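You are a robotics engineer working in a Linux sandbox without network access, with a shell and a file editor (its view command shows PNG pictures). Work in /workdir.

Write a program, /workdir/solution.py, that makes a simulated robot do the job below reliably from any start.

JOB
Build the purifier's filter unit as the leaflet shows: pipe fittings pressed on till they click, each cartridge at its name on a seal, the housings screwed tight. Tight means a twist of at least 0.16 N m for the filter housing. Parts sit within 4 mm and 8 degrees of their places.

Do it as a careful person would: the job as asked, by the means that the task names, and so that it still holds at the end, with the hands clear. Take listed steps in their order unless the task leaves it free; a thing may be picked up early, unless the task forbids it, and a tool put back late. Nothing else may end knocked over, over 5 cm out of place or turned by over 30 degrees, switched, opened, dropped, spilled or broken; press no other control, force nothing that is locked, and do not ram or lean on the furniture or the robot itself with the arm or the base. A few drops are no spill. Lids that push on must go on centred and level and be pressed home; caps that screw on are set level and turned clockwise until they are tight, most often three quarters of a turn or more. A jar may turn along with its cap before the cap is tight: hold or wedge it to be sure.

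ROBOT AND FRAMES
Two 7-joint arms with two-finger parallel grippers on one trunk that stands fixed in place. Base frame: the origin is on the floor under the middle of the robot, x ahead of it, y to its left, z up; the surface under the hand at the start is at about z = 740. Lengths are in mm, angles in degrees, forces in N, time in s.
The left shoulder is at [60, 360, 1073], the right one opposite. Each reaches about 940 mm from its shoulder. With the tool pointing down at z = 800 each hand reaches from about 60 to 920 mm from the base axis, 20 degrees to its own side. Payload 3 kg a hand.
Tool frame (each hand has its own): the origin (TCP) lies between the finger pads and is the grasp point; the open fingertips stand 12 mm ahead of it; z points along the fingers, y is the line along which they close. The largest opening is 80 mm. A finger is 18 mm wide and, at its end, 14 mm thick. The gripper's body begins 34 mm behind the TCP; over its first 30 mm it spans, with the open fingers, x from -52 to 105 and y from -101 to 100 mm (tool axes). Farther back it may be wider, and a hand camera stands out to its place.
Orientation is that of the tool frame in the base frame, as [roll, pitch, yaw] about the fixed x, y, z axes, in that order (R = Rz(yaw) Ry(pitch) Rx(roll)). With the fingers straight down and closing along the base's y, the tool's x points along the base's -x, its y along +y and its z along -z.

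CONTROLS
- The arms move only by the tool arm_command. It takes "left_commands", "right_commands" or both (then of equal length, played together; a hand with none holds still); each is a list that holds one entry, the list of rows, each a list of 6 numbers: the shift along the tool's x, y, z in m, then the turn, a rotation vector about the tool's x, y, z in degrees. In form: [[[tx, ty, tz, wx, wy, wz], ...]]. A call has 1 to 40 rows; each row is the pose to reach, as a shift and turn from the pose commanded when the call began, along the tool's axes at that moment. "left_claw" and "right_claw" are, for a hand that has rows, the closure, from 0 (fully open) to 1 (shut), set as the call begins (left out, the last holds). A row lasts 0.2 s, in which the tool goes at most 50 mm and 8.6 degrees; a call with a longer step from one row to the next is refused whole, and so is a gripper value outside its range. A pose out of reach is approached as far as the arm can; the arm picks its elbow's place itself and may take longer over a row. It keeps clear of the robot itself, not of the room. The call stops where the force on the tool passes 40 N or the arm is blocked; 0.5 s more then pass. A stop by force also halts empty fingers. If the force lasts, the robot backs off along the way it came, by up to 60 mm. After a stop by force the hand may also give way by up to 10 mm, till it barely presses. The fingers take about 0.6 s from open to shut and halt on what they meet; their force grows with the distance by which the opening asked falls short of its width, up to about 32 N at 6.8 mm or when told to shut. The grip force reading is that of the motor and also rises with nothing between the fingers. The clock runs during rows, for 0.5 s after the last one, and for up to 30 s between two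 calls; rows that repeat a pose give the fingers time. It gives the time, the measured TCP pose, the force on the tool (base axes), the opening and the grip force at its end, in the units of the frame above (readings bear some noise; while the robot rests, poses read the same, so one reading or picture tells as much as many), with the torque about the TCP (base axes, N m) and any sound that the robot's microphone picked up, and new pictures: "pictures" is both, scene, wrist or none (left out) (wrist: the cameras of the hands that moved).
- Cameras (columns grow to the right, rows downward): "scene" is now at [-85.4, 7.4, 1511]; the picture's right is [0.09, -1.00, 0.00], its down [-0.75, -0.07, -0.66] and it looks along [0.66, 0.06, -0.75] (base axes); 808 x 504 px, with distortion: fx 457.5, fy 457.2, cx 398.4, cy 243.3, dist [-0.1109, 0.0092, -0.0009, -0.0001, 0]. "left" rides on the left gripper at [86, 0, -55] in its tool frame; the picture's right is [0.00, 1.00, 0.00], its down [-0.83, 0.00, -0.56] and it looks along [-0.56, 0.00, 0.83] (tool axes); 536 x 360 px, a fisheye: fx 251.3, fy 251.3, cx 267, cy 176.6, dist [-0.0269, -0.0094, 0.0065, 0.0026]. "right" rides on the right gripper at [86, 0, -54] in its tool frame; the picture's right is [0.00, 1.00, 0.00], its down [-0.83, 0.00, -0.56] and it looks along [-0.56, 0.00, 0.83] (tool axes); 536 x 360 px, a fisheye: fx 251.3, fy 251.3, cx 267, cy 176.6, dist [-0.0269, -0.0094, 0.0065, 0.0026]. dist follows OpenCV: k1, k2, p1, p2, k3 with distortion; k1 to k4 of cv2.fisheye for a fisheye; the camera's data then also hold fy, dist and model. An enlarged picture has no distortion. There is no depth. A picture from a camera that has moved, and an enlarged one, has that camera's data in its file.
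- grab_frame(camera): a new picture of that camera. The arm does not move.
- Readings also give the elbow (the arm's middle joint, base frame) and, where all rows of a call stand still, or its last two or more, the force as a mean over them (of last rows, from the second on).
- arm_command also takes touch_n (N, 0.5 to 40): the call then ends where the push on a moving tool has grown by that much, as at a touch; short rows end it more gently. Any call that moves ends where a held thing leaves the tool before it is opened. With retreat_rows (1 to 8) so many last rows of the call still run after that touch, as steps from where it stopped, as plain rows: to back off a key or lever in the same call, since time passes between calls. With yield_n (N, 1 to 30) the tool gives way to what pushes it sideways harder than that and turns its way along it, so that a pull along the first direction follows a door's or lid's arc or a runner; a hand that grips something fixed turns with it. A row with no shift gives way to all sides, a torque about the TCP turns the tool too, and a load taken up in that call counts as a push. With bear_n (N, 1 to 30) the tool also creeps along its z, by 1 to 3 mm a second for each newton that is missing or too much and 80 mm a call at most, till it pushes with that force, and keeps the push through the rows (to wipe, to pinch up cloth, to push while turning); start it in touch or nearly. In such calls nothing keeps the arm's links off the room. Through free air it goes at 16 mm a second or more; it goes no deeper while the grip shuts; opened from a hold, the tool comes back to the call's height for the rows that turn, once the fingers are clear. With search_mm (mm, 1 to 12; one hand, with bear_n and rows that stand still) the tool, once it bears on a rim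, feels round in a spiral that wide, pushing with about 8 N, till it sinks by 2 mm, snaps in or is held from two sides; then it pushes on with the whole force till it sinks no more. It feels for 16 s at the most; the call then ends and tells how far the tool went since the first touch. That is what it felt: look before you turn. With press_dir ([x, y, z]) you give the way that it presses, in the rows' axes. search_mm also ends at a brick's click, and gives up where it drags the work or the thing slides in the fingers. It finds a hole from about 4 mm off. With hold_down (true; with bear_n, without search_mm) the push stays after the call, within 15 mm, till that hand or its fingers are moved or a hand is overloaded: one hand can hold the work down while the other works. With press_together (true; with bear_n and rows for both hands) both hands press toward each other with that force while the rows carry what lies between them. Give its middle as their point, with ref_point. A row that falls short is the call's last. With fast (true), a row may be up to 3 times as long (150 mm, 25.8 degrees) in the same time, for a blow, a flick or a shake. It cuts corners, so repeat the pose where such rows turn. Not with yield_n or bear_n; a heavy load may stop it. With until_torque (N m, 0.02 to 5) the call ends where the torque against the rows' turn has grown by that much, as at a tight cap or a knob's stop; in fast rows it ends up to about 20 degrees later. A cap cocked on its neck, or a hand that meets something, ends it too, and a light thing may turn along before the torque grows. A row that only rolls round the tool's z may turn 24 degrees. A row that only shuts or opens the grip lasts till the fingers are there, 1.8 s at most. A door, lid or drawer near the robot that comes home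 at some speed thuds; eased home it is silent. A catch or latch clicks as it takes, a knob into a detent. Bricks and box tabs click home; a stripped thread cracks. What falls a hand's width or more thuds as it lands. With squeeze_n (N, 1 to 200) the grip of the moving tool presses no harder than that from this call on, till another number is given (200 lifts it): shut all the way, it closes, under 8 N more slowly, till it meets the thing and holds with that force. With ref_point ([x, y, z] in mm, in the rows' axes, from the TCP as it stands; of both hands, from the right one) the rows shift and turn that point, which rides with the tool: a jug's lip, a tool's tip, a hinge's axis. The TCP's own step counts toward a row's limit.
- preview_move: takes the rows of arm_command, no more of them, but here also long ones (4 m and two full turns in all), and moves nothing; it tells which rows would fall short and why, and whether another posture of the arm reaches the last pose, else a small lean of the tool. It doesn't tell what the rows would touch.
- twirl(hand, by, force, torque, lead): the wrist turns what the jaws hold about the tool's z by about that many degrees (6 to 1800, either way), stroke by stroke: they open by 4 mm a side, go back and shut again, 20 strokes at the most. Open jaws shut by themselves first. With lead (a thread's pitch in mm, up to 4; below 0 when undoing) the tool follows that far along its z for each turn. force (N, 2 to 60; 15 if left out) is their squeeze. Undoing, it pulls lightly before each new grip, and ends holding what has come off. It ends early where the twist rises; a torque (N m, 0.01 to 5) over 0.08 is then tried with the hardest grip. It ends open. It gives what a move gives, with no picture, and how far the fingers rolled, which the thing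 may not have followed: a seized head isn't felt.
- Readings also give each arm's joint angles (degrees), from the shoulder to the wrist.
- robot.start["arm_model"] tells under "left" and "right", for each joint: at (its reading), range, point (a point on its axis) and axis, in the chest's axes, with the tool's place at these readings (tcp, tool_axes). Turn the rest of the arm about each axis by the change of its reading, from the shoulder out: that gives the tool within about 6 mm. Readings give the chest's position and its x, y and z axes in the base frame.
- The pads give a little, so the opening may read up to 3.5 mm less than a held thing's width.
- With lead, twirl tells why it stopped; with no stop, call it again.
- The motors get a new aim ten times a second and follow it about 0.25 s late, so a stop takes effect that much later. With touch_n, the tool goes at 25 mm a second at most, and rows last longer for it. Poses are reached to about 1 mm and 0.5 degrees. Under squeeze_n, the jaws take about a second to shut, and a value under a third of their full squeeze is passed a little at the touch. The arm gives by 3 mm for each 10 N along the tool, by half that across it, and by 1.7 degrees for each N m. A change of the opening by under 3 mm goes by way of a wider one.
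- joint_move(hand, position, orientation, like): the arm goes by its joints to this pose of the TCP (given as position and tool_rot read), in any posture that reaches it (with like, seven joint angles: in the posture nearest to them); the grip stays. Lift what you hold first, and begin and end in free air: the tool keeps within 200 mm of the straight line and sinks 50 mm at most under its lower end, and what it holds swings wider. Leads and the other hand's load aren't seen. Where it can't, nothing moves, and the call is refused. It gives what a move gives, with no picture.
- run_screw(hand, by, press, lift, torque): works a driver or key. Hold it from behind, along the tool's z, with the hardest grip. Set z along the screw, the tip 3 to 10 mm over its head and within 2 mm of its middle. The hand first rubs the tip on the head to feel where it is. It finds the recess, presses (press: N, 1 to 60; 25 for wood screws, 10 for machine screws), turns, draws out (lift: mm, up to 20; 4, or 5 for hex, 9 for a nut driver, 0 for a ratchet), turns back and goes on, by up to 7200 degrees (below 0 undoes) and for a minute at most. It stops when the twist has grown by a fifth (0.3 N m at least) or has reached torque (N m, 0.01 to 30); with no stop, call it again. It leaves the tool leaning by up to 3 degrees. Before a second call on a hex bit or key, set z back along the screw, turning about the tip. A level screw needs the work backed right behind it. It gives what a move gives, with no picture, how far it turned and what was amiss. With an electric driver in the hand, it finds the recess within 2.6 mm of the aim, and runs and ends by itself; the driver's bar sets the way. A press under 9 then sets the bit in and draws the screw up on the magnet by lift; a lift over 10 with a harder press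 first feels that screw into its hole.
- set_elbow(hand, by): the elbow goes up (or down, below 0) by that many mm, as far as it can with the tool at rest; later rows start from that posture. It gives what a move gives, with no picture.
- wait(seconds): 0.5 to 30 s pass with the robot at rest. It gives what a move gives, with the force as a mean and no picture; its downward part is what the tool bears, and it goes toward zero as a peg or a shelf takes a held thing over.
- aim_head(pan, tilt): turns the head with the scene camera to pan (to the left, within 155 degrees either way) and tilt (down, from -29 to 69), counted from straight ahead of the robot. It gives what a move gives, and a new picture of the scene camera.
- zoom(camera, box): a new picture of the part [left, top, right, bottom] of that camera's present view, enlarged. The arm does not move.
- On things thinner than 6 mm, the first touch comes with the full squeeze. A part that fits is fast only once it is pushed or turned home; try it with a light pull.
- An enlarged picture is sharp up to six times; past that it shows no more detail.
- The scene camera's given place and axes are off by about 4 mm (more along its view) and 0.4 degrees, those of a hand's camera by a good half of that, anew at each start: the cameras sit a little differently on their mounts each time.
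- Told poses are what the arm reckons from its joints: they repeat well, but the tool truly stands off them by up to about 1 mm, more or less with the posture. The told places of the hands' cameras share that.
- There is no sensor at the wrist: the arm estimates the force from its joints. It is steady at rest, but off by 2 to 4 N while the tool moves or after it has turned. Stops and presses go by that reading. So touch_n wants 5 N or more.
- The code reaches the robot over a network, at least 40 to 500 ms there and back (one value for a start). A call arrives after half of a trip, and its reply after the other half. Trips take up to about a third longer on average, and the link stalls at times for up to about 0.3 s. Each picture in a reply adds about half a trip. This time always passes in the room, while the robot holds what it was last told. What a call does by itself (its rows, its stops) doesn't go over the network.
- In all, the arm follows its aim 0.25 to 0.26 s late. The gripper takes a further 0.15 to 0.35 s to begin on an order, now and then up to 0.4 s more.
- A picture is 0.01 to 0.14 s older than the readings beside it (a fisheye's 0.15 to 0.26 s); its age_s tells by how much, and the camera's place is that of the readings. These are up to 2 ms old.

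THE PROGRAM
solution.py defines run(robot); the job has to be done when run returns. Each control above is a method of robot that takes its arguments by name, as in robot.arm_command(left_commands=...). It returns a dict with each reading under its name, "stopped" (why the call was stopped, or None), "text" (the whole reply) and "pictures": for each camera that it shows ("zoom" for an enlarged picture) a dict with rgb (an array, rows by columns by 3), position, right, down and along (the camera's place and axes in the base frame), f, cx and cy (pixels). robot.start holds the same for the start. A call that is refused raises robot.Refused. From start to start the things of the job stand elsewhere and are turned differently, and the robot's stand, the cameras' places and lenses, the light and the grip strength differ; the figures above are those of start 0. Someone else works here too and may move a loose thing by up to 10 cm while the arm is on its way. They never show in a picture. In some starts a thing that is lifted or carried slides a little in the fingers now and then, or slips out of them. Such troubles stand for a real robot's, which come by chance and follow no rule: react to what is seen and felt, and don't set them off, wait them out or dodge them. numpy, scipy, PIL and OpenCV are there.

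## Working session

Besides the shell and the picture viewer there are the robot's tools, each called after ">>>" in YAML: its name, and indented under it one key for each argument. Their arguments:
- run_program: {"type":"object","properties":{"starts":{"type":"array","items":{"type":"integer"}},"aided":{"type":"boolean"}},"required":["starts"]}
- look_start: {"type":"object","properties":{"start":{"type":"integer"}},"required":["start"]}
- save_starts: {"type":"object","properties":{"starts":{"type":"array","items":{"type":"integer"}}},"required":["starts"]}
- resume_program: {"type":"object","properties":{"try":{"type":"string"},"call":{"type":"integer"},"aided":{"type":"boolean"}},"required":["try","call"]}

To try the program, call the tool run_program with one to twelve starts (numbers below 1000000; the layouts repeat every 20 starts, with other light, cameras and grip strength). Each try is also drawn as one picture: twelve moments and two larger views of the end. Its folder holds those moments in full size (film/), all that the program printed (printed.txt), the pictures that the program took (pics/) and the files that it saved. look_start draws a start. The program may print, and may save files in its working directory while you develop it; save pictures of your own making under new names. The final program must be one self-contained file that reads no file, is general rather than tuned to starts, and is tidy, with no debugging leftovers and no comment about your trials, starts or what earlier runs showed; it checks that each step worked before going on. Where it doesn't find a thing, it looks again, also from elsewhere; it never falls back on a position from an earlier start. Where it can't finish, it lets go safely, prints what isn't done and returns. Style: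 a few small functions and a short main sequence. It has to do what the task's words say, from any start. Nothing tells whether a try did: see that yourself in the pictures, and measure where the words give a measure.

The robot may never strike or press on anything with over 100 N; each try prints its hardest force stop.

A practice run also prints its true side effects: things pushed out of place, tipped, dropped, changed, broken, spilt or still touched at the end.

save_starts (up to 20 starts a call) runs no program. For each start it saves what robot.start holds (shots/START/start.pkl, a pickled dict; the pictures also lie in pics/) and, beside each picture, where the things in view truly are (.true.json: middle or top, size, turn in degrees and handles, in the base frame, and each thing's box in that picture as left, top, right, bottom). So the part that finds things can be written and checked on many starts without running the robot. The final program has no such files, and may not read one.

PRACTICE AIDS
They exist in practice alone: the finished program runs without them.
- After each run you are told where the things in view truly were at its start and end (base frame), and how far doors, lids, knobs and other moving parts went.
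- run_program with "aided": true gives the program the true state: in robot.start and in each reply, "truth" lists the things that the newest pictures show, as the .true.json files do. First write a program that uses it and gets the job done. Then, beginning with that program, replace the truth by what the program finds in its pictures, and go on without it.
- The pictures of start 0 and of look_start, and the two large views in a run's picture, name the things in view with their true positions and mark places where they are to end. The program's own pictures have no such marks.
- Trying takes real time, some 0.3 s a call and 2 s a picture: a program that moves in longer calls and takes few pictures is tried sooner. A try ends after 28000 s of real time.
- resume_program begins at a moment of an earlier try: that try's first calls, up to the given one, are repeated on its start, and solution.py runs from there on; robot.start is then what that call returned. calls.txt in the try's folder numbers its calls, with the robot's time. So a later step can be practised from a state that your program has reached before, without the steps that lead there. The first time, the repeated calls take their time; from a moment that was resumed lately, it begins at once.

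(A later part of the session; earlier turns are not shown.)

>>> run_program:
  starts: [20,23,29,38]
  aided: true

```text
start 20: the program ran to its end; ended at 1594 s after 648 calls; force stops 1, the hardest at 40 N; side effects: none; picture: runs/012_start20/film.png
truly, at the start (base frame, mm): filter base middle [683.0, 13.0, 774.0], turned -90.0 degrees; rubber seal middle [479.0, 130.0, 745.0], turned -145.0 degrees; sediment cartridge middle [569.0, -233.0, 776.0], turned -21.0 degrees; rubber seal middle [568.0, -41.0, 745.0], turned 40.0 degrees; carbon cartridge middle [527.0, 293.0, 776.0], turned -108.0 degrees; rubber seal middle [557.0, 177.0, 745.0], turned -178.0 degrees; membrane cartridge middle [583.0, 84.0, 776.0], turned 85.0 degrees; rubber seal middle [405.0, -273.0, 745.0], turned 121.0 degrees; mineral cartridge middle [648.0, -281.0, 776.0], turned -151.0 degrees; filter housing middle [653.0, 265.0, 800.0], turned -149.0 degrees; filter housing middle [745.0, -219.0, 800.0], turned -83.0 degrees; filter housing middle [743.0, 238.0, 800.0], turned -101.0 degrees; filter housing middle [838.0, -296.0, 800.0], turned -135.0 degrees; link pipe middle [528.0, -103.0, 757.0], turned 5.0 degrees; link pipe middle [426.0, 12.0, 757.0], turned 24.0 degrees; link pipe middle [470.0, -103.0, 757.0], turned -95.0 degrees
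truly, at the end (base frame, mm): filter base middle [678.0, 15.0, 774.0], turned -91.0 degrees; rubber seal middle [704.0, 125.0, 785.0], turned 168.0 degrees; sediment cartridge middle [703.0, 125.0, 826.0], turned 9.0 degrees; rubber seal middle [700.0, -96.0, 785.0], turned 115.0 degrees; carbon cartridge middle [572.0, 210.0, 758.0], turned -127.0 degrees; rubber seal middle [701.0, -23.0, 785.0], turned 152.0 degrees; membrane cartridge middle [401.0, 229.0, 776.0], turned 160.0 degrees; rubber seal middle [702.0, 51.0, 785.0], turned 150.0 degrees; mineral cartridge middle [648.0, -281.0, 776.0], turned -151.0 degrees; filter housing middle [389.0, 82.0, 800.0], turned 149.0 degrees; filter housing middle [430.0, -51.0, 800.0], turned -85.0 degrees; filter housing middle [743.0, 238.0, 800.0], turned -101.0 degrees; filter housing middle [838.0, -296.0, 800.0], turned -135.0 degrees; link pipe middle [636.0, 15.0, 785.0], turned 89.0 degrees; link pipe middle [637.0, 89.0, 785.0], turned 89.0 degrees; link pipe middle [635.0, -59.0, 785.0], turned -91.0 degrees
98 setback: stopped in row 4 (right hand): the held thing left the tool; the commanded pose is now the measured one
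208 setback: things stand otherwise than planned
213 setback: things stand otherwise than planned
234 setback: no click was heard
467 setback: stopped in row 13 (left hand): the held thing left the tool; the commanded pose is now the measured one
499 setback: not found: carbon cartridge
527 setback: not found: carbon cartridge
559 setback: not found: carbon cartridge
588 setback: not found: carbon cartridge
616 setback: not found: carbon cartridge
647 setback: not found: carbon cartridge
647 stopped (too many setbacks); not fitted: carbon cartridge, membrane cartridge, mineral cartridge, housing, housing, housing, housing

start 23: the program crashed; ended at 1344 s after 650 calls; force stops 0; side effects: none; picture: runs/012_start23/film.png
truly, at the start (base frame, mm): filter base middle [797.0, 44.0, 774.0], turned -89.0 degrees; rubber seal middle [519.0, 168.0, 745.0], turned 114.0 degrees; sediment cartridge middle [664.0, -126.0, 776.0], turned -121.0 degrees; rubber seal middle [552.0, -209.0, 745.0], turned -37.0 degrees; carbon cartridge middle [704.0, 333.0, 776.0], turned -23.0 degrees; rubber seal middle [657.0, 254.0, 745.0], turned 92.0 degrees; membrane cartridge middle [677.0, 185.0, 776.0], turned 7.0 degrees; rubber seal middle [603.0, -227.0, 745.0], turned -176.0 degrees; mineral cartridge middle [713.0, -258.0, 776.0], turned 18.0 degrees; filter housing middle [756.0, 249.0, 800.0], turned -84.0 degrees; filter housing middle [761.0, -177.0, 800.0], turned -172.0 degrees; filter housing middle [808.0, 354.0, 800.0], turned 100.0 degrees; filter housing middle [847.0, -182.0, 800.0], turned -171.0 degrees; link pipe middle [680.0, 28.0, 757.0], turned -10.0 degrees; link pipe middle [686.0, 107.0, 757.0], turned 78.0 degrees; link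 pipe middle [546.0, -25.0, 757.0], turned 110.0 degrees
truly, at the end (base frame, mm): filter base middle [678.0, 37.0, 774.0], turned -76.0 degrees; rubber seal middle [692.0, 79.0, 785.0], turned 38.0 degrees; sediment cartridge middle [673.0, 151.0, 826.0], turned -77.0 degrees; rubber seal middle [728.0, -64.0, 785.0], turned -97.0 degrees; carbon cartridge middle [692.0, 78.0, 826.0], turned -174.0 degrees; rubber seal middle [674.0, 151.0, 785.0], turned 90.0 degrees; membrane cartridge middle [710.0, 8.0, 826.0], turned -97.0 degrees; rubber seal middle [711.0, 7.0, 785.0], turned -88.0 degrees; mineral cartridge middle [728.0, -64.0, 826.0], turned 17.0 degrees; filter housing middle [370.0, -128.0, 800.0], turned -130.0 degrees; filter housing middle [674.0, 151.0, 836.0], turned -128.0 degrees; filter housing middle [380.0, 100.0, 800.0], turned 69.0 degrees; filter housing middle [847.0, -182.0, 800.0], turned -171.0 degrees; link pipe middle [637.0, 27.0, 785.0], turned -76.0 degrees; link pipe middle [619.0, 98.0, 785.0], turned 104.0 degrees; link pipe middle [655.0, -45.0, 785.0], turned 104.0 degrees
271 setback: things stand otherwise than planned
353 setback: things stand otherwise than planned
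361 setback: things stand otherwise than planned
368 setback: things stand otherwise than planned
Traceback (most recent call last):
  File "solution.py", line 1440, in run
    try: _run(SPY)
         ~~~~^^^^^
  File "solution.py", line 1379, in run
    persist(bench, install, *to_do[0])
    ~~~~~~~^^^^^^^^^^^^^^^^^^^^^^^^^^^
  File "solution.py", line 1366, in persist
    return step(bench, *arguments)
  File "solution.py", line 1419, in g
    r=f(*a,**k)
  File "solution.py", line 1343, in install
    screw_tight(bench, arm, seat)
    ~~~~~~~~~~~^^^^^^^^^^^^^^^^^^
  File "solution.py", line 1321, in screw_tight
    if arm.follow([over @ turn(z=angle) for angle in np.linspace(0, arm.twist(over) - 140, 14)[1:]]):
       ~~~~~~~~~~^^^^^^^^^^^^^^^^^^^^^^^^^^^^^^^^^^^^^^^^^^^^^^^^^^^^^^^^^^^^^^^^^^^^^^^^^^^^^^^^^^^
  File "solution.py", line 775, in follow
    self.reply = self.robot.arm_command(**{self.side + '_commands': [rows]}, **options)
                 ~~~~~~~~~~~~~~~~~~~~~~^^^^^^^^^^^^^^^^^^^^^^^^^^^^^^^^^^^^^^^^^^^^^^^^
  File "solution.py", line 1398, in call
    r=getattr(s._r,name)(**kw); s.n+=1; s.t=r.get('t',s.t)
Refused: row 1 steps farther than a row can; nothing moved

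start 29: the program crashed; ended at 859 s after 491 calls; force stops 0; side effects: none; picture: runs/012_start29/film.png
truly, at the start (base frame, mm): filter base middle [725.0, 47.0, 774.0], turned -90.0 degrees; rubber seal middle [453.0, 240.0, 745.0], turned 21.0 degrees; sediment cartridge middle [606.0, -42.0, 776.0], turned -164.0 degrees; rubber seal middle [478.0, -188.0, 745.0], turned 49.0 degrees; carbon cartridge middle [592.0, 296.0, 776.0], turned -60.0 degrees; rubber seal middle [383.0, 199.0, 745.0], turned 36.0 degrees; membrane cartridge middle [600.0, 37.0, 776.0], turned 118.0 degrees; rubber seal middle [566.0, -242.0, 745.0], turned 17.0 degrees; mineral cartridge middle [638.0, -223.0, 776.0], turned -114.0 degrees; filter housing middle [721.0, 309.0, 800.0], turned -85.0 degrees; filter housing middle [751.0, -163.0, 800.0], turned 53.0 degrees; filter housing middle [830.0, 289.0, 800.0], turned -69.0 degrees; filter housing middle [751.0, -261.0, 800.0], turned -87.0 degrees; link pipe middle [565.0, 106.0, 757.0], turned -173.0 degrees; link pipe middle [463.0, -5.0, 757.0], turned -82.0 degrees; link pipe middle [538.0, -39.0, 757.0], turned 97.0 degrees
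truly, at the end (base frame, mm): filter base middle [685.0, 46.0, 774.0], turned -84.0 degrees; rubber seal middle [697.0, 160.0, 785.0], turned 9.0 degrees; sediment cartridge middle [698.0, 159.0, 826.0], turned -129.0 degrees; rubber seal middle [705.0, 86.0, 785.0], turned 39.0 degrees; carbon cartridge middle [705.0, 86.0, 826.0], turned -84.0 degrees; rubber seal middle [712.0, 12.0, 785.0], turned 12.0 degrees; membrane cartridge middle [712.0, 12.0, 826.0], turned 109.0 degrees; rubber seal middle [719.0, -62.0, 785.0], turned -38.0 degrees; mineral cartridge middle [720.0, -62.0, 826.0], turned -78.0 degrees; filter housing middle [697.0, 159.0, 836.0], turned -109.0 degrees; filter housing middle [751.0, -163.0, 800.0], turned 53.0 degrees; filter housing middle [830.0, 289.0, 800.0], turned -69.0 degrees; filter housing middle [751.0, -261.0, 800.0], turned -87.0 degrees; link pipe middle [643.0, 42.0, 785.0], turned -85.0 degrees; link pipe middle [636.0, 116.0, 785.0], turned -85.0 degrees; link pipe middle [650.0, -31.0, 785.0], turned 96.0 degrees
116 setback: things stand otherwise than planned
Traceback (most recent call last):
  File "solution.py", line 1440, in run
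    try: _run(SPY)
         ~~~~^^^^^
  File "solution.py", line 1379, in run
    persist(bench, install, *to_do[0])
    ~~~~~~~^^^^^^^^^^^^^^^^^^^^^^^^^^^
  File "solution.py", line 1366, in persist
    return step(bench, *arguments)
  File "solution.py", line 1419, in g
    r=f(*a,**k)
  File "solution.py", line 1343, in install
    screw_tight(bench, arm, seat)
    ~~~~~~~~~~~^^^^^^^^^^^^^^^^^^
  File "solution.py", line 1321, in screw_tight
    if arm.follow([over @ turn(z=angle) for angle in np.linspace(0, arm.twist(over) - 140, 14)[1:]]):
       ~~~~~~~~~~^^^^^^^^^^^^^^^^^^^^^^^^^^^^^^^^^^^^^^^^^^^^^^^^^^^^^^^^^^^^^^^^^^^^^^^^^^^^^^^^^^^
  File "solution.py", line 775, in follow
    self.reply = self.robot.arm_command(**{self.side + '_commands': [rows]}, **options)
                 ~~~~~~~~~~~~~~~~~~~~~~^^^^^^^^^^^^^^^^^^^^^^^^^^^^^^^^^^^^^^^^^^^^^^^^
  File "solution.py", line 1398, in call
    r=getattr(s._r,name)(**kw); s.n+=1; s.t=r.get('t',s.t)
Refused: row 1 steps farther than a row can; nothing moved

start 38: the program crashed; ended at 1103 s after 533 calls; force stops 1, the hardest at 40 N; side effects: none; picture: runs/012_start38/film.png
truly, at the start (base frame, mm): filter base middle [738.0, 96.0, 774.0], turned 91.0 degrees; rubber seal middle [529.0, 229.0, 745.0], turned -176.0 degrees; sediment cartridge middle [644.0, -106.0, 776.0], turned -84.0 degrees; rubber seal middle [534.0, -14.0, 745.0], turned 7.0 degrees; carbon cartridge middle [698.0, 425.0, 776.0], turned -162.0 degrees; rubber seal middle [545.0, 359.0, 745.0], turned 133.0 degrees; membrane cartridge middle [620.0, 229.0, 776.0], turned -64.0 degrees; rubber seal middle [598.0, -200.0, 745.0], turned -65.0 degrees; mineral cartridge middle [800.0, -183.0, 776.0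], turned 99.0 degrees; filter housing middle [674.0, 318.0, 800.0], turned 151.0 degrees; filter housing middle [713.0, -134.0, 800.0], turned -69.0 degrees; filter housing middle [799.0, 380.0, 800.0], turned 30.0 degrees; filter housing middle [926.0, -171.0, 800.0], turned -87.0 degrees; link pipe middle [495.0, 160.0, 757.0], turned 7.0 degrees; link pipe middle [568.0, 141.0, 757.0], turned 24.0 degrees; link pipe middle [522.0, 56.0, 757.0], turned 14.0 degrees
truly, at the end (base frame, mm): filter base middle [736.0, 96.0, 774.0], turned 90.0 degrees; rubber seal middle [712.0, 58.0, 785.0], turned -117.0 degrees; sediment cartridge middle [712.0, -15.0, 826.0], turned -89.0 degrees; rubber seal middle [712.0, -15.0, 785.0], turned -11.0 degrees; carbon cartridge middle [712.0, 58.0, 826.0], turned -161.0 degrees; rubber seal middle [712.0, 132.0, 785.0], turned 119.0 degrees; membrane cartridge middle [712.0, 132.0, 826.0], turned -48.0 degrees; rubber seal middle [712.0, 206.0, 785.0], turned -22.0 degrees; mineral cartridge middle [711.0, 207.0, 826.0], turned 174.0 degrees; filter housing middle [712.0, -15.0, 836.0], turned -28.0 degrees; filter housing middle [390.0, 229.0, 800.0], turned -25.0 degrees; filter housing middle [799.0, 380.0, 800.0], turned 30.0 degrees; filter housing middle [926.0, -171.0, 800.0], turned -87.0 degrees; link pipe middle [778.0, 170.0, 785.0], turned -90.0 degrees; link pipe middle [778.0, 22.0, 785.0], turned 90.0 degrees; link pipe middle [778.0, 96.0, 785.0], turned 90.0 degrees
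129 setback: no click was heard
476 setback: the arm fell short
499 setback: the arm fell short
Traceback (most recent call last):
  File "solution.py", line 1440, in run
    try: _run(SPY)
         ~~~~^^^^^
  File "solution.py", line 1379, in run
    persist(bench, install, *to_do[0])
    ~~~~~~~^^^^^^^^^^^^^^^^^^^^^^^^^^^
  File "solution.py", line 1366, in persist
    return step(bench, *arguments)
  File "solution.py", line 1419, in g
    r=f(*a,**k)
  File "solution.py", line 1343, in install
    screw_tight(bench, arm, seat)
    ~~~~~~~~~~~^^^^^^^^^^^^^^^^^^
  File "solution.py", line 1321, in screw_tight
    if arm.follow([over @ turn(z=angle) for angle in np.linspace(0, arm.twist(over) - 140, 14)[1:]]):
       ~~~~~~~~~~^^^^^^^^^^^^^^^^^^^^^^^^^^^^^^^^^^^^^^^^^^^^^^^^^^^^^^^^^^^^^^^^^^^^^^^^^^^^^^^^^^^
  File "solution.py", line 775, in follow
    self.reply = self.robot.arm_command(**{self.side + '_commands': [rows]}, **options)
                 ~~~~~~~~~~~~~~~~~~~~~~^^^^^^^^^^^^^^^^^^^^^^^^^^^^^^^^^^^^^^^^^^^^^^^^
  File "solution.py", line 1398, in call
    r=getattr(s._r,name)(**kw); s.n+=1; s.t=r.get('t',s.t)
Refused: row 1 steps farther than a row can; nothing moved
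```

```bash
cd /workdir
f(){ awk -v a=$2 -v b=$3 '{n=substr($1,2)+0} n>=a&&n<=b' runs/012_start$1/dev.txt | cut -c1-190; echo; }; f 20 80 125 | grep -v "lined\|touch"; f 20 196 262; f 20 450 468
```

```text
[83 192s]    seat link pipe [0.6 0.2 2.2] [-0.   0.  -0.3] 0.88
[83 192s] fitted: link pipe
[89 203s] PICK housing right [ 747. -222.] -> [ 430. -140.  740.] grip 118/33 cost 10 tilt 0 yaw 60->75
[97 218s]   gripped gap 32.9 ('err', array([-0.6, -0.6]))
[98 220s]   call {} [744.2, -219.8, 878.5] [-0.4, 0.9, -0.6] 0.0 stopped in row 4 (right hand): the held thing left the tool; the commanded  []
[98 220s] setback: stopped in row 4 (right hand): the held thing left the tool; the commanded pose is now the measured one
[104 228s] PICK housing right [ 738. -216.] -> [430. -50. 740.] grip 118/33 cost 15 tilt 0 yaw 75->75
[112 248s]   gripped gap 33.1 ('err', array([-0.7,  0.3]))
[115 254s]   load [  0.22   0.48 119.82] tilt 0.3 sup 0.84 ('err', array([-0.3, -0.1, -1.7]), 'true tilt', 1)
[119 263s]   load [  0.27   0.58 119.81] tilt 0.2 sup 0.80 ('err', array([-0.9,  0.4, -1.1]), 'true tilt', 0)

[196 426s]   lined up [ 525.04 -120.39  767.13] ('base err', array([-1.3,  0.4, -0.8]), np.float64(-0.3))
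[197 428s]   call {'touch_n': 5} [525.2, -120.7, 767.1] [-0.7, 0.6, 0.2] 22.1 stopped in row 3 (left hand): the force on the tool changed by as much as w []
[203 440s] PICK blue elbow right [ 530. -120.] -> [ 639. -118.  767.] grip 27/13 cost 56 tilt 15 yaw 1->-0
[208 453s] setback: things stand otherwise than planned
[211 458s] PICK blue elbow right [ 525. -118.] -> [ 639. -118.  767.] grip 27/13 cost 71 tilt 15 yaw -1->-180
[213 461s] setback: things stand otherwise than planned
[215 467s] PICK blue elbow left [ 529. -118.] -> [ 639. -118.  767.] grip 27/13 cost 93 tilt -15 yaw -179->-180
[224 488s]   call {'left_claw': 1.0} [529.1, -119.8, 769.0] [-0.5, 0.5, 0.3] 12.2 stopped in row 1 (left hand): the force on the tool passed its limit at 40  []
[225 490s]   gripped gap 12.2 None
[228 494s]   load [-9.85  0.1  31.99] tilt 11.8 sup 0.76 None
[231 502s]   load [-9.83  0.17 32.11] tilt 0.1 sup 0.87 None
[232 504s]   lined up [ 647.93 -118.94  800.94] ('base err', array([-1. ,  0.1,  0.3]), np.float64(-0.0))
[233 505s]   call {'touch_n': 6} [646.7, -119.0, 805.6] [-0.4, 1.6, 0.6] 12.2 stopped in row 4 (left hand): the force on the tool changed by as much as w []
[234 507s]   pushed [-0.43 -0.66 -2.34] 
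[234 507s] setback: no click was heard
[237 514s]   load [-12.78   0.06  31.18] tilt 0.8 sup 0.83 None
[241 524s]   load [-13.12   0.07  31.45] tilt 0.3 sup 0.81 None
[242 526s]   lined up [ 442.69 -182.17  772.35] ('base err', array([ 1. , -0.9,  0.3]), np.float64(1.0))
[249 535s] PICK blue elbow left [ 448. -188.] -> [ 640. -119.  768.] grip 27/13 cost 59 tilt 0 yaw -224->-0
[258 556s]   gripped gap 12.2 None
[262 567s]   load [ 0.41  0.09 27.05] tilt 0.3 sup 0.95 None

[451 963s]    seat sediment cartridge [-0.2  0.   1.1] [ 0. -0.  0.] 0.96
[451 963s] fitted: sediment cartridge
[457 973s] PICK carbon cartridge left [528. 290.] -> [702.  51. 789.] grip 63/36 cost 12 tilt 0 yaw -75->-76
[465 992s]   gripped gap 35.7 ('err', array([ 1.2, -2. ]))
[467 998s]   call {} [697.5, 51.8, 944.7] [1.8, -0.8, 0.0] 0.0 stopped in row 13 (left hand): the held thing left the tool; the commanded  ['heard: thud']
[467 998s] setback: stopped in row 13 (left hand): the held thing left the tool; the commanded pose is now the measured one
```

```bash
cd /workdir/dev; ls; wc -l p*.py; cat p1_geometry.py
```

```text
a.png
all.py
b.png
build.sh
c.png
cam.py
e1.py
e2.py
e3.py
e4.py
e5.py
e6.py
f0.png
hook.py
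lib0.py
m0.png
m1.png
m2.png
m3.png
m4.png
mont.py
o1.txt
o2.txt
p1_geometry.py
p2_vision.py
p3_finding.py
p4_world.py
p5_arm.py
p6_planning.py
p7_work.py
p8_handling.py
p9_steps.py
sim.py
simall.sh
sub.py
t1.py
t10.py
t11.py
t12.py
t13.py
t14.py
t15.py
t16.py
t17.py
t18.py
t19.py
t2.py
t20.py
t3.py
t4.py
t5.py
t6.py
t7.py
t8.py
t9.py
tools.py
v.py
worlds.pkl
worlds.py
  246 p1_geometry.py
  223 p2_vision.py
  100 p3_finding.py
  109 p4_world.py
  148 p5_arm.py
  139 p6_planning.py
   98 p7_work.py
  234 p8_handling.py
   87 p9_steps.py
 1384 total
"""Builds the purifier's filter unit in the leaflet's order.

Lengths are in mm, angles in degrees, and poses are 4 x 4 matrices. Parts are found by matching
their outlines in pictures; grasps are chosen against a model of the hand and all known things.
"""
import re
from dataclasses import dataclass, replace
from functools import cache, cached_property
from itertools import product

import cv2
import numpy as np
from scipy import ndimage
from scipy.spatial import ConvexHull, cKDTree
from scipy.spatial.transform import Rotation

TABLE = 740.0


# ---------------------------------------------------------------- poses

def shift(x=0.0, y=0.0, z=0.0):
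    pose = np.eye(4)
    pose[:3, 3] = x, y, z
    return pose


def turn(x=0.0, y=0.0, z=0.0):
    """The pose that turns by this rotation vector."""
    pose = np.eye(4)
    pose[:3, :3] = Rotation.from_rotvec([x, y, z], degrees=True).as_matrix()
    return pose


def raised(pose, height):
    """The pose moved straight up or down to this height."""
    return shift(z=height - pose[2, 3]) @ pose


def inverse(pose):
    return np.linalg.inv(pose)


def apply(pose, points):
    return np.asarray(points, float) @ pose[:3, :3].T + pose[:3, 3]


def rotvec(pose):
    return Rotation.from_matrix(pose[:3, :3]).as_rotvec(degrees=True)


def bearing(vector):
    return np.degrees(np.arctan2(vector[1], vector[0]))


def wrap(angle):
    return (angle + 180) % 360 - 180


def apart(a, b):
    """Level distance between two poses."""
    return np.hypot(*(a[:2, 3] - b[:2, 3]))


def pointing_down(yaw=0.0, tilt=0.0):
    """Tool orientation with the fingers down; a positive tilt lowers the camera's side."""
    return turn(z=yaw) @ turn(y=180 - tilt)


# ---------------------------------------------------------------- shapes

def ring(radius, z=0.0, x=0.0, y=0.0, count=24):
    angle = np.arange(count) * 2 * np.pi / count
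    return np.c_[x + radius * np.cos(angle), y + radius * np.sin(angle), np.full(count, z)]


def lathe(*profile, x=0.0, y=0.0):
    """A convex solid of revolution from (height, radius) pairs."""
    return np.vstack([ring(radius, z, x, y) for z, radius in profile])


def block(xs, ys, zs):
    return np.stack(np.meshgrid(xs, ys, zs, indexing='ij'), -1).reshape(-1, 3).astype(float)


def rectangle(x0, x1, y0, y1, z):
    return np.array([[x0, y0, z], [x1, y0, z], [x1, y1, z], [x0, y1, z]], float)


class Shape:
    """A union of convex solids, with flat marks whose edges show from their upper side."""

    def __init__(self, solids, marks=()):
        self.solids, self.marks = list(solids), list(marks)
        self.faces = [np.unique(ConvexHull(s).equations.round(4), axis=0) for s in self.solids]
        self.corners = np.vstack(self.solids)
        self.low, self.high = self.corners.min(0), self.corners.max(0)
        self.centre, self.top = (self.low + self.high) / 2, self.high[2]
        self.radius = np.linalg.norm(self.corners - self.centre, axis=1).max()

    def depth(self, points):
        """How far each point lies inside the shape; below zero outside."""
        return np.max([-(points @ faces[:, :3].T + faces[:, 3]).max(1) for faces in self.faces], 0)

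    def grid(self, spacing):
        counts = np.ceil((self.high - self.low) / spacing).astype(int) + 1
        return block(*map(np.linspace, self.low, self.high, counts))

    @cached_property
    def core(self):
        """A few points well inside, where the picture must show the thing's colour."""
        points = self.grid(self.radius / 12)
        depth = self.depth(points)
        points = points[depth > min(3, depth.max() - 0.01)]
        return np.random.default_rng(0).permutation(points)[:60]

    @cached_property
    def skin(self):
        """Points on and just under the surface, for telling how near other things come."""
        spacing = np.clip(self.radius / 8, 4, 12)
        points = self.grid(spacing)
        depth = self.depth(points)
        return np.vstack([points[(depth > -1) & (depth < spacing)], self.corners[::3]])

    def hides(self, eye, points):
        """Which points lie behind a solid as seen from the eye (all in the shape's frame)."""
        rays, hidden = points - eye, np.zeros(len(points), bool)
        miss = np.linalg.norm(np.cross(rays, self.centre - eye), axis=1)
        near = miss < self.radius * np.linalg.norm(rays, axis=1)
        for faces in self.faces if near.any() else ():
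            height = faces[:, :3] @ eye + faces[:, 3] + 0.3
            slope = rays[near] @ faces[:, :3].T
            meet = -height / np.where(abs(slope) < 1e-9, 1e-9, slope)
            enter = np.where(slope < 0, meet, 0).max(1)
            hidden[near] |= enter < np.where(slope >= 0, meet, 1).min(1)
        return hidden


def socket(x=0.0):
    return lathe((0, 8.5), (14, 8.5), (16.5, 6), x=x)


def link_shape():
    bend = [apply(shift(8, 0, 20) @ turn(y=-a), ring(6, x=8)) for a in (0, 30, 60, 90)]
    path = [ring(6, 14, x=16)] + bend
    path += [section * [-1, 1, 1] for section in path[::-1]]
    return Shape([socket(-16), socket(16)] + [np.vstack(pair) for pair in zip(path, path[1:])])


def elbow_shape():
    along_x = shift(z=27) @ turn(y=90)
    return Shape([socket(), lathe((14, 6.5), (29.8, 6.5), (32.6, 3.7)),
                  apply(along_x, lathe((0, 5.8), (13.8, 5.8))),
                  apply(along_x, lathe((13, 5), (15.8, 5)))])


@cache
def finger_shape(gap):
    """Both fingers at this opening, in the tool frame."""
    half = gap / 2
    tip = block((-10, 10), (half, half + 14), (-8, 12))
    shank = np.vstack([block((-10, 10), (half + 4, half + 15), (-6,)),
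                       block((-12, 12), (half + 12, half + 28), (-34,))])
    return Shape([tip, shank, tip * [1, -1, 1], shank * [1, -1, 1]])


PALM = Shape([np.vstack([block((-23, 23), (-100, 100), (-35,)), block((-30, 30), (-104, 104), (-50, -150))])])
HAND = Shape(PALM.solids + [block((-53, -20), (-45, 45), (-87, -46)),
                            block((20, 107), (-18, 18), (-102, -47)),
                            lathe((-260, 78), (-175, 78), (-112, 47))])
PAD_CORNER = np.array([10.0, 8.0, -7.6])
DECK, BOSS_TOP, POST_TOP, PIN_TOP = 28.0, 40.0, 68.0, 39.0
POSTS, POST_ROW = (-111, -37, 37, 111), 24.0
PINS, PIN_ROW = (-132, -90, -58, -16, 16, 37, 58, 90, 132), -42.0
LABEL_ROW = -18.0

BASE = Shape(
    [np.vstack([block((-155, 155), (-60, 60), (0, DECK - 2)),
                block((-153, 153), (-58, 58), (DECK,))])]
    + [lathe((DECK, 22), (BOSS_TOP - 1, 22), (BOSS_TOP, 21), x=x, y=POST_ROW) for x in POSTS]
    + [lathe((BOSS_TOP, 6), (POST_TOP - 1, 6), (POST_TOP, 5), x=x, y=POST_ROW) for x in POSTS]
    + [lathe((DECK, 4.2), (PIN_TOP - 1, 4.2), (PIN_TOP, 3.2), x=x, y=PIN_ROW) for x in PINS],
    [rectangle(x - 31, x + 31, LABEL_ROW - 9, LABEL_ROW + 9, DECK + 0.6) for x in POSTS]
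    + [ring(9.5, DECK + 0.6, x, PIN_ROW) for x in PINS]
    + [ring(22, BOSS_TOP - 1, x, POST_ROW) for x in POSTS])

LEAFLET = Shape([apply(turn(y=28), block((0, 14), (-210, 210), (0, 297)))],
                [apply(turn(y=-62), rectangle(12.5, 79, -190, -11, 0))])
CARTRIDGE = Shape([lathe((0, 17), (1, 18), (71, 18), (72, 17))])
ELBOW = elbow_shape()
RESTRICTOR = Shape([socket(), lathe((14, 7), (47.7, 7), (50, 5)), lathe((49, 5.3), (51.6, 5.3))])
WASHER = Shape([lathe((0, 13), (1, 14), (9, 14), (10, 13))])
BOWL = Shape([lathe((0, 26), (101, 26), (104, 23)), lathe((104, 16.5), (120, 16.5))], [ring(16.3, 120)])


@dataclass(eq=False)
class Grip:
    """A pose in a part's frame and the part's width there; the tool stays so far short of it."""
    pose: np.ndarray
    width: float
    short: float = 0.0


@dataclass(eq=False)
class Kind:
    """A kind of part. Its period is the turn after which it looks the same, 0 for round ones.

    The first grip is the firm one; the others serve to fetch a part from a cramped place.
    The fingertips have to stay above the ledge.
    """
    name: str
    shape: Shape
    colour: str
    period: int
    grips: list
    seats: list
    ledge: float = 0.0


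def across(width, height, shortfalls=(0,), place=np.eye(4)):
    return [Grip(shift(z=height) @ place, width, short) for short in shortfalls]


def on_pins(*places, yaw=0):
    return [shift(x, PIN_ROW, DECK) @ turn(z=yaw) for x in places]


def on_posts(height, places=POSTS):
    return [shift(x, POST_ROW, height) for x in places]


ELBOW_GRIPS = across(13, 27, (0, 10.2)) + across(22.3, 27, (0, 10.2), shift(4.6) @ turn(z=90))
FITTINGS = [
    Kind('link pipe', link_shape(), 'white', 180, across(12, 28, (0, 9.2)), on_pins(-74, 0, 74)),
    Kind('orange elbow', ELBOW, 'orange', 360, ELBOW_GRIPS, on_pins(-132, yaw=-90)),
    Kind('blue elbow', ELBOW, 'blue', 360, ELBOW_GRIPS, on_pins(132, yaw=-90)),
    Kind('restrictor', RESTRICTOR, 'red', 0, across(14, 42, (0, 9)), on_pins(37)),
]
SEAL = Kind('seal', WASHER, 'red', 0, across(28, 13.5), on_posts(BOSS_TOP))
CARTRIDGES = [
    Kind(name + ' cartridge', CARTRIDGE, colour, 0, across(36, 63, (0, 9)), on_posts(BOSS_TOP + 10, [x]))
    for name, colour, x in zip(('sediment', 'carbon', 'membrane', 'mineral'),
                               ('white', 'black', 'blue', 'green'), POSTS)]
HOUSING = Kind('housing', BOWL, 'white', 0, across(33, 118.5), on_posts(DECK), 105)
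KINDS = FITTINGS + [SEAL] + CARTRIDGES + [HOUSING]
BOSS = Kind('base', Shape([lathe((DECK, 22), (BOSS_TOP, 22))]), 'white', 360, across(44, 41.5), [], DECK)
```

```bash
cd /workdir/dev; cat p2_vision.py p3_finding.py
```

```text
# ---------------------------------------------------------------- pictures

WOOD = np.array([0.60, 0.445, 0.30], np.float32)


class View:
    """An undistorted picture with its camera's pose."""

    def __init__(self, rgb, pose, focal, centre):
        self.rgb, self.pose, self.focal, self.centre = rgb, pose, focal, np.array(centre, float)
        self.eye = pose[:3, 3]

    def placed(self, pose):
        return View(self.rgb, pose, self.focal, self.centre)

    def shrunk(self, factor):
        rgb = cv2.resize(self.rgb, None, fx=factor, fy=factor, interpolation=cv2.INTER_AREA)
        return View(rgb, self.pose, self.focal * factor, (self.centre + 0.5) * factor - 0.5)

    def project(self, points):
        local = (points - self.eye) @ self.pose[:3, :3]
        return self.centre + self.focal * local[..., :2] / np.maximum(local[..., 2:], 1.0)

    def scale(self, point):
        """Pixels to the mm at this point."""
        return self.focal / max((point - self.eye) @ self.pose[:3, 2], 20.0)

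    def holds(self, pixels, margin=2):
        return np.all((pixels >= margin) & (pixels < np.array(self.rgb.shape[1::-1]) - margin), -1)

    def shows(self, colour, points):
        """How much the picture has this colour at each point of a 2-D array of points."""
        return sample(self.colours[colour], self.project(points))

    @cached_property
    def colours(self):
        """For each colour of the kit, how much each pixel looks like it, from 0 to 1."""
        def above(values, limit, width):
            return np.clip((values - limit) / width + 0.5, 0, 1)

        red, green, blue = cv2.split(np.log(cv2.GaussianBlur(self.rgb, (0, 0), 0.8) + 0.02))
        warm, cool, light = red - green, blue - green, (red + green + blue) / 3
        plain = above(0.44, warm - cool, 0.16) * above(warm, -0.25, 0.1) * above(0.25, cool, 0.1)
        return {
            'red': above(warm, 0.6, 0.2) * above(cool + 0.6 * warm, -0.05, 0.2),
            'orange': above(warm, 0.52, 0.15) * above(-0.05, cool + 0.6 * warm, 0.2),
            'blue': above(cool, 0.25, 0.15) * above(-0.15, warm, 0.15),
            'green': above(-0.25, warm, 0.15) * above(-0.15, cool, 0.15),
            'black': above(-1.65, light, 0.3) * above(0.3, abs(warm), 0.15) * above(0.4, abs(cool), 0.15),
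            'white': plain * above(light, -1.45, 0.3),
            'wood': above(0.14, abs(warm - 0.29), 0.08) * above(0.18, abs(cool + 0.38), 0.08),
        }

    @cached_property
    def tones(self):
        """Brightness and two tints, weighted so that shadows count for little."""
        weights = np.float32([[0.35, 1.5, -0.5], [0.35, 0, 1.0], [0.35, -1.5, -0.5]])
        return np.log(self.rgb + 0.1) @ weights

    @cached_property
    def edges(self):
        """Doubled-angle direction of the colour edges, of length 1 where they are strong."""
        tones = cv2.GaussianBlur(self.tones, (0, 0), 0.9)
        dx, dy = (cv2.Sobel(tones, -1, *order, scale=1 / 8) for order in ((1, 0), (0, 1)))
        xx, yy, xy = (cv2.GaussianBlur((a * b).sum(2), (0, 0), 0.7)
                      for a, b in ((dx, dx), (dy, dy), (dx, dy)))
        return np.dstack([xx - yy, 2 * xy]) / (xx + yy + 0.035 ** 2)[..., None]


def camera_pose(picture):
    pose = shift(*picture['position'])
    axes = np.c_[picture['right'], picture['down'], picture['along']]
    pose[:3, :3] = Rotation.from_matrix(axes).as_matrix()
    return pose


class Camera:
    """Takes enlarged pictures; its first one sets the colour balance by the wooden table top."""

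    def __init__(self, robot, name):
        self.robot, self.name, self.lens = robot, name, robot.start['pictures'][name]
        self.gain = None

    def take(self, box):
        size = self.lens['rgb'].shape[1::-1]
        box = [int(edge) for edge in np.clip(box, 0, size * 2)]
        picture = self.robot.zoom(camera=self.name, box=box)['pictures']['zoom']
        rgb = picture['rgb'].astype(np.float32) / 255
        if self.gain is None:
            hue, saturation, value = cv2.split(cv2.cvtColor(cv2.blur(rgb, (5, 5)), cv2.COLOR_RGB2HSV))
            wood = (abs(hue - 31) < 13) & (abs(saturation - 0.5) < 0.19) & (value > 0.15)
            self.gain = WOOD / np.median(rgb[wood], 0) if wood.any() else np.float32(1)
        return View(rgb * self.gain, camera_pose(picture), picture['f'], (picture['cx'], picture['cy']))


def sample(image, pixels):
    """Values of an image at a 2-D array of pixel positions; zero outside."""
    pieces = np.array_split(pixels.astype(np.float32), len(pixels) // 30000 + 1)
    return np.concatenate([cv2.remap(image, piece, None, cv2.INTER_LINEAR) for piece in pieces])


def unhidden(view, points, screens):
    """Which points are in the picture and not behind any of the (shape, pose) screens."""
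    keep = view.holds(view.project(points))
    for shape, pose in screens:
        back = inverse(pose)
        keep[keep] = ~shape.hides(apply(back, view.eye), apply(back, points[keep]))
    return keep


# ---------------------------------------------------------------- fitting outlines

def along_loop(points, pixels, step):
    """Evenly spaced points on a closed curve, with the curve's normals in the picture."""
    sides = np.roll(pixels, -1, 0) - pixels
    lengths = np.hypot(*sides.T) + 1e-9
    ends = np.cumsum(lengths)
    at = np.arange(step / 2, min(ends[-1], 3000 * step), step)
    side = np.searchsorted(ends, at)
    share = 1 - (ends[side] - at) / lengths[side]
    spots = points[side] + share[:, None] * (np.roll(points, -1, 0) - points)[side]
    return spots, (sides / lengths[:, None])[side] @ [[0, -1], [1, 0]]


def outline(view, shape, pose, step=1.5, screens=()):
    """Points on the shape's visible edges (in the view's frame) and their picture normals."""
    step = max(step * view.scale(apply(pose, shape.centre)), 1.5)
    hulls, loops = [], []
    for solid in shape.solids:
        points = apply(pose, solid)
        pixels = view.project(points)
        order = cv2.convexHull(pixels.astype(np.float32), returnPoints=False).ravel()
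        hulls.append(pixels[order])
        loops.append(along_loop(points[order], pixels[order], step))
    rim = sum(len(spots) for spots, _ in loops)
    for mark in (apply(pose, mark) for mark in shape.marks):
        if np.cross(mark[1] - mark[0], mark[2] - mark[1]) @ (view.eye - mark[0]) > 0:
            loops.append(along_loop(mark, view.project(mark), step))
    points, normals = (np.vstack(column) for column in zip(*loops))
    keep = unhidden(view, points, screens)
    keep[rim:] &= unhidden(view, points[rim:], [(shape, pose)])
    just_outside = view.project(points[:rim]) + 0.05 * step * normals[:rim]
    for hull in hulls:
        outward = (np.roll(hull, -1, 0) - hull) @ [[0, -1], [1, 0]]
        keep[:rim] &= (just_outside @ outward.T - (hull * outward).sum(1)).max(1) > 0
    return points[keep], normals[keep]


def find_edges(view, pixels, normals, reach):
    """Distance to the best edge along each normal, and that edge's strength."""
    blur = max(0.7, reach / 12)
    offsets = np.arange(-reach - 3 * blur, reach + 3 * blur + 0.01, blur / 2)
    lines = pixels[:, None] + offsets[:, None] * normals[:, None]
    beside = (normals @ [[0, -1], [1, 0]])[:, None] * blur
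    colours = sum(sample(view.tones, lines + k * beside) for k in (-1.5, 0, 1.5)) / 3
    colours = cv2.GaussianBlur(colours, (13, 1), 2)
    slope = np.linalg.norm(np.gradient(colours, axis=1), axis=2) * 5
    slope *= view.holds(lines, 3 * blur)
    peaks = (slope >= np.roll(slope, 1, 1)) & (slope > np.roll(slope, -1, 1))
    merit = np.sqrt(slope) * peaks * (abs(offsets) <= reach) * np.exp(-(offsets / reach) ** 2)
    best, rows = np.clip(merit.argmax(1), 1, len(offsets) - 2), np.arange(len(pixels))
    before, peak, after = (slope[rows, best + k] for k in (-1, 0, 1))
    fine = np.clip(0.5 * (before - after) / np.minimum(before + after - 2 * peak, -1e-9), -1, 1)
    return offsets[best] + fine * blur / 2, peak * (merit.max(1) > 0)


def fit(sights, pose, spread, reach=4.0, pivot=None, screens=()):
    """Refines a pose on the edges in (view, shape) pairs.

    The spread says how far the pose may be off: along the frame's axes, then about them through
    the pivot. Returns the pose and the share of the visible outline that lies on edges.
    """
    spread = np.maximum(np.r_[spread[:3], np.radians(spread[3:])], 1e-5)
    pivot = pose[:3, 3] if pivot is None else pivot
    start, change, support = pose, np.zeros(6), 0.0
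    for stage in (1, 0.6, 0.35, 0.2, 0.12):
        rows, gaps, strengths, slack = [], [], [], []
        for view, shape in sights:
            points, normals = outline(view, shape, pose, shape.radius ** 0.5 / 5, screens)
            if len(points) < 12:
                return start, 0.0
            scale, pixels = view.scale(points.mean(0)), view.project(points)
            width = max(reach * stage * scale, 2.5, 0.8 * scale)
            gap, strength = find_edges(view, pixels, normals, width)
            pull = np.stack([((view.project(points + 0.1 * axis) - pixels) * normals).sum(1) * 10
                             for axis in np.eye(3)], 1)
            rows.append(np.c_[pull, np.cross(points - pivot, pull)] / scale)
            gaps.append(gap / scale)
            strengths.append(strength)
            slack.append(np.full(len(gap), width / scale / 3))
        rows, gaps, strengths, slack = map(np.concatenate, (rows, gaps, strengths, slack))
        trust, step = np.clip(strengths / 0.12, 0, 1) ** 2, np.zeros(6)
        for _ in range(5):
            weight = trust / (1 + ((gaps - rows @ step) / slack) ** 2) ** 2 / (2 * slack) ** 2
            step = np.linalg.solve((rows.T * weight) @ rows + np.diag(spread ** -2),
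                                   rows.T @ (weight * gaps) - change / spread ** 2)
        change += step
        pose = shift(*(pivot + change[:3])) @ turn(*np.degrees(change[3:])) @ shift(*-pivot) @ start
        support = np.mean((abs(gaps - rows @ step) < 1.6 * slack) & (strengths > 0.05))
    return pose, support


def mount_error(view, gap):
    """How far a hand's camera stands from its told place, judged by the open fingers' pads.

    The view is in the tool frame. Each pad's dark side is matched in the plane where it lies.
    """
    fine, corners = 0.1, []
    z, y = np.meshgrid(np.arange(-22, 24, fine), np.arange(-20, 20, fine), indexing='ij')
    pad = np.zeros((280, 180), np.float32)
    cv2.fillPoly(pad, [np.array([(0, 250), (120, 250), (120, 100), (108, 100), (0, 5)])], 1)
    template = cv2.GaussianBlur(pad, (0, 0), 8) - pad
    template[:30] = template[:, :50] = 0
    for side in (-1, 1):
        plane = np.dstack([np.full_like(z, PAD_CORNER[0]), side * (y + gap / 2 + PAD_CORNER[1]), z])
        light = np.log(sample(view.rgb, view.project(plane)).mean(2) + 0.03)
        light = np.minimum(light, np.percentile(light[130:330, 60:260], 10) + 0.8)
        row, column = cv2.minMaxLoc(cv2.matchTemplate(light, template, cv2.TM_CCORR))[3][::-1]
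        corners.append(plane[row + 100, column + 120])
    size = (gap + 2 * PAD_CORNER[1]) / (corners[1][1] - corners[0][1])
    return PAD_CORNER * [1, 0, 1] - view.eye - size * (np.mean(corners, 0) - view.eye)


# ---------------------------------------------------------------- finding things

ON_TABLE = [6, 6, 0, 0, 0, 8]


def table_grid(middle, half, spacing):
    steps = np.arange(-half, half + 0.1, spacing)
    return block(middle[0] + steps, middle[1] + steps, [TABLE])


def coarse(view, point, scale=0.8):
    """The view shrunk to no more than so many pixels a mm."""
    return view.shrunk(min(1.0, scale / view.scale(point)))


def likeness(view, shape, colour, pose, offsets=np.zeros((1, 3)), screens=()):
    """How well the picture shows the shape at the pose moved by each offset, from 0 to 1."""
    points, normals = outline(view, shape, pose, shape.radius / 12, screens)
    core = apply(pose, shape.core)
    core = core[unhidden(view, core, screens)]
    if len(points) < 8 or len(core) < 8:
        return np.zeros(len(offsets))
    doubled = np.c_[normals[:, 0] ** 2 - normals[:, 1] ** 2, 2 * normals.prod(1)]
    edges = (sample(view.edges, view.project(points + offsets[:, None])) * doubled).sum(2).mean(1)
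    return edges * np.minimum(view.shows(colour, core + offsets[:, None]).mean(1) / 0.7, 1)


def in_sight(view, shape, pose, screens):
    return unhidden(view, apply(pose, shape.core), screens).mean()


def guess_base(view):
    """The poses at which the picture best shows the base's coloured labels and rings."""
    marks = [(colour, block(x + np.linspace(-28, 28, 7), LABEL_ROW + np.array([-7, 0, 7]), [DECK]))
             for colour, x in (('blue', POSTS[2]), ('green', POSTS[3]))]
    marks += [(colour, ring(6, DECK, x, PIN_ROW, 8))
              for colour, x in (('orange', -132), ('red', 37), ('blue', 132))]
    spots, tries = table_grid((650, 0), 550, 4), []
    for colour, label in marks[:2]:
        seeds = spots[view.shows(colour, spots[:, None] + [0, 0, DECK])[:, 0] > 0.4]
        for yaw in range(0, 360, 3) if len(seeds) else ():
            frame = turn(z=yaw) @ shift(*-label.mean(0)[:2])
            score = sum(np.minimum(view.shows(c, apply(frame, p) + seeds[:, None]).mean(1), 0.6)
                        for c, p in marks)
            tries.append((score.max(), shift(*seeds[score.argmax()]) @ frame))
    return [pose for _, pose in sorted(tries, key=lambda entry: -entry[0])[:6]]


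def best_shift(view, shape, colour, pose, half, screens=()):
    """The pose moved over the table by up to so far, to where the picture best shows the shape."""
    offsets = table_grid((0, 0), half, 2) * [1, 1, 0]
    score = likeness(coarse(view, pose[:3, 3]), shape, colour, pose, offsets, screens)
    return shift(*offsets[score.argmax()]) @ pose


def find_leaflet(view, base):
    """The leaflet that stands behind the base."""
    view, offsets = coarse(view, base[:3, 3], 0.4), table_grid((0, 0), 130, 4) * [1, 1, 0]
    tries = []
    for yaw in range(-30, 31, 2):
        pose = shift(*base[:3, 3]) @ turn(z=yaw) @ shift(170)
        score = likeness(view, LEAFLET, 'white', pose, offsets)
        tries.append((score.max(), shift(*offsets[score.argmax()]) @ pose))
    pose = max(tries, key=lambda entry: entry[0])[1]
    return fit([(view, LEAFLET)], pose, ON_TABLE, 8)[0]


def find_parts(view, kind, spots, screens, count):
    """The best (likeness, pose) pairs for parts of a kind standing at any of the table's spots."""
    shape, found = kind.shape, []
    small = coarse(view, spots.mean(0))
    probes = [apply(turn(z=yaw), shape.core[:20]) for yaw in range(0, kind.period or 1, 45)]
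    spots = spots[np.any([small.shows(kind.colour, spots[:, None] + p).mean(1) > 0.4 for p in probes], 0)]
    if len(spots):
        foot = ring(np.hypot(*shape.corners[:, :2].T).max() + 8, count=12)
        spots = spots[small.shows('wood', spots[:, None] + foot).mean(1) > 0.15]
        spots = spots[unhidden(small, spots + [0, 0, shape.top], screens)]
    scores, yaws = np.zeros(len(spots)), np.zeros(len(spots))
    tiles = np.unique(spots // 60, axis=0, return_inverse=True)[1].ravel()
    for tile, yaw in product(set(tiles), range(0, kind.period or 1, 15)):
        inside = tiles == tile
        middle = spots[inside].mean(0)
        score = likeness(small, shape, kind.colour, shift(*middle) @ turn(z=yaw), spots[inside] - middle)
        yaws[inside] = np.where(score > scores[inside], yaw, yaws[inside])
        scores[inside] = np.maximum(score, scores[inside])
    while len(found) < count and scores.max(initial=0) > 0.2:
        best = scores.argmax()
        found.append(refine(view, kind, shift(*spots[best]) @ turn(z=yaws[best]), screens))
        scores[np.linalg.norm(spots - spots[best], axis=1) < 16] = 0
    return found


def refine(view, kind, pose, screens, reach=3.0):
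    """Fits a standing part near this pose; returns its likeness and its pose."""
    spread = [4, 4, 0, 0, 0, 12 if kind.period else 0]
    pose = fit([(view, kind.shape)], pose, spread, reach, screens=screens)[0]
    score = likeness(coarse(view, pose[:3, 3]), kind.shape, kind.colour, pose, screens=screens)[0]
    return score * min(1.0, in_sight(view, kind.shape, pose, screens) / 0.5), pose
```

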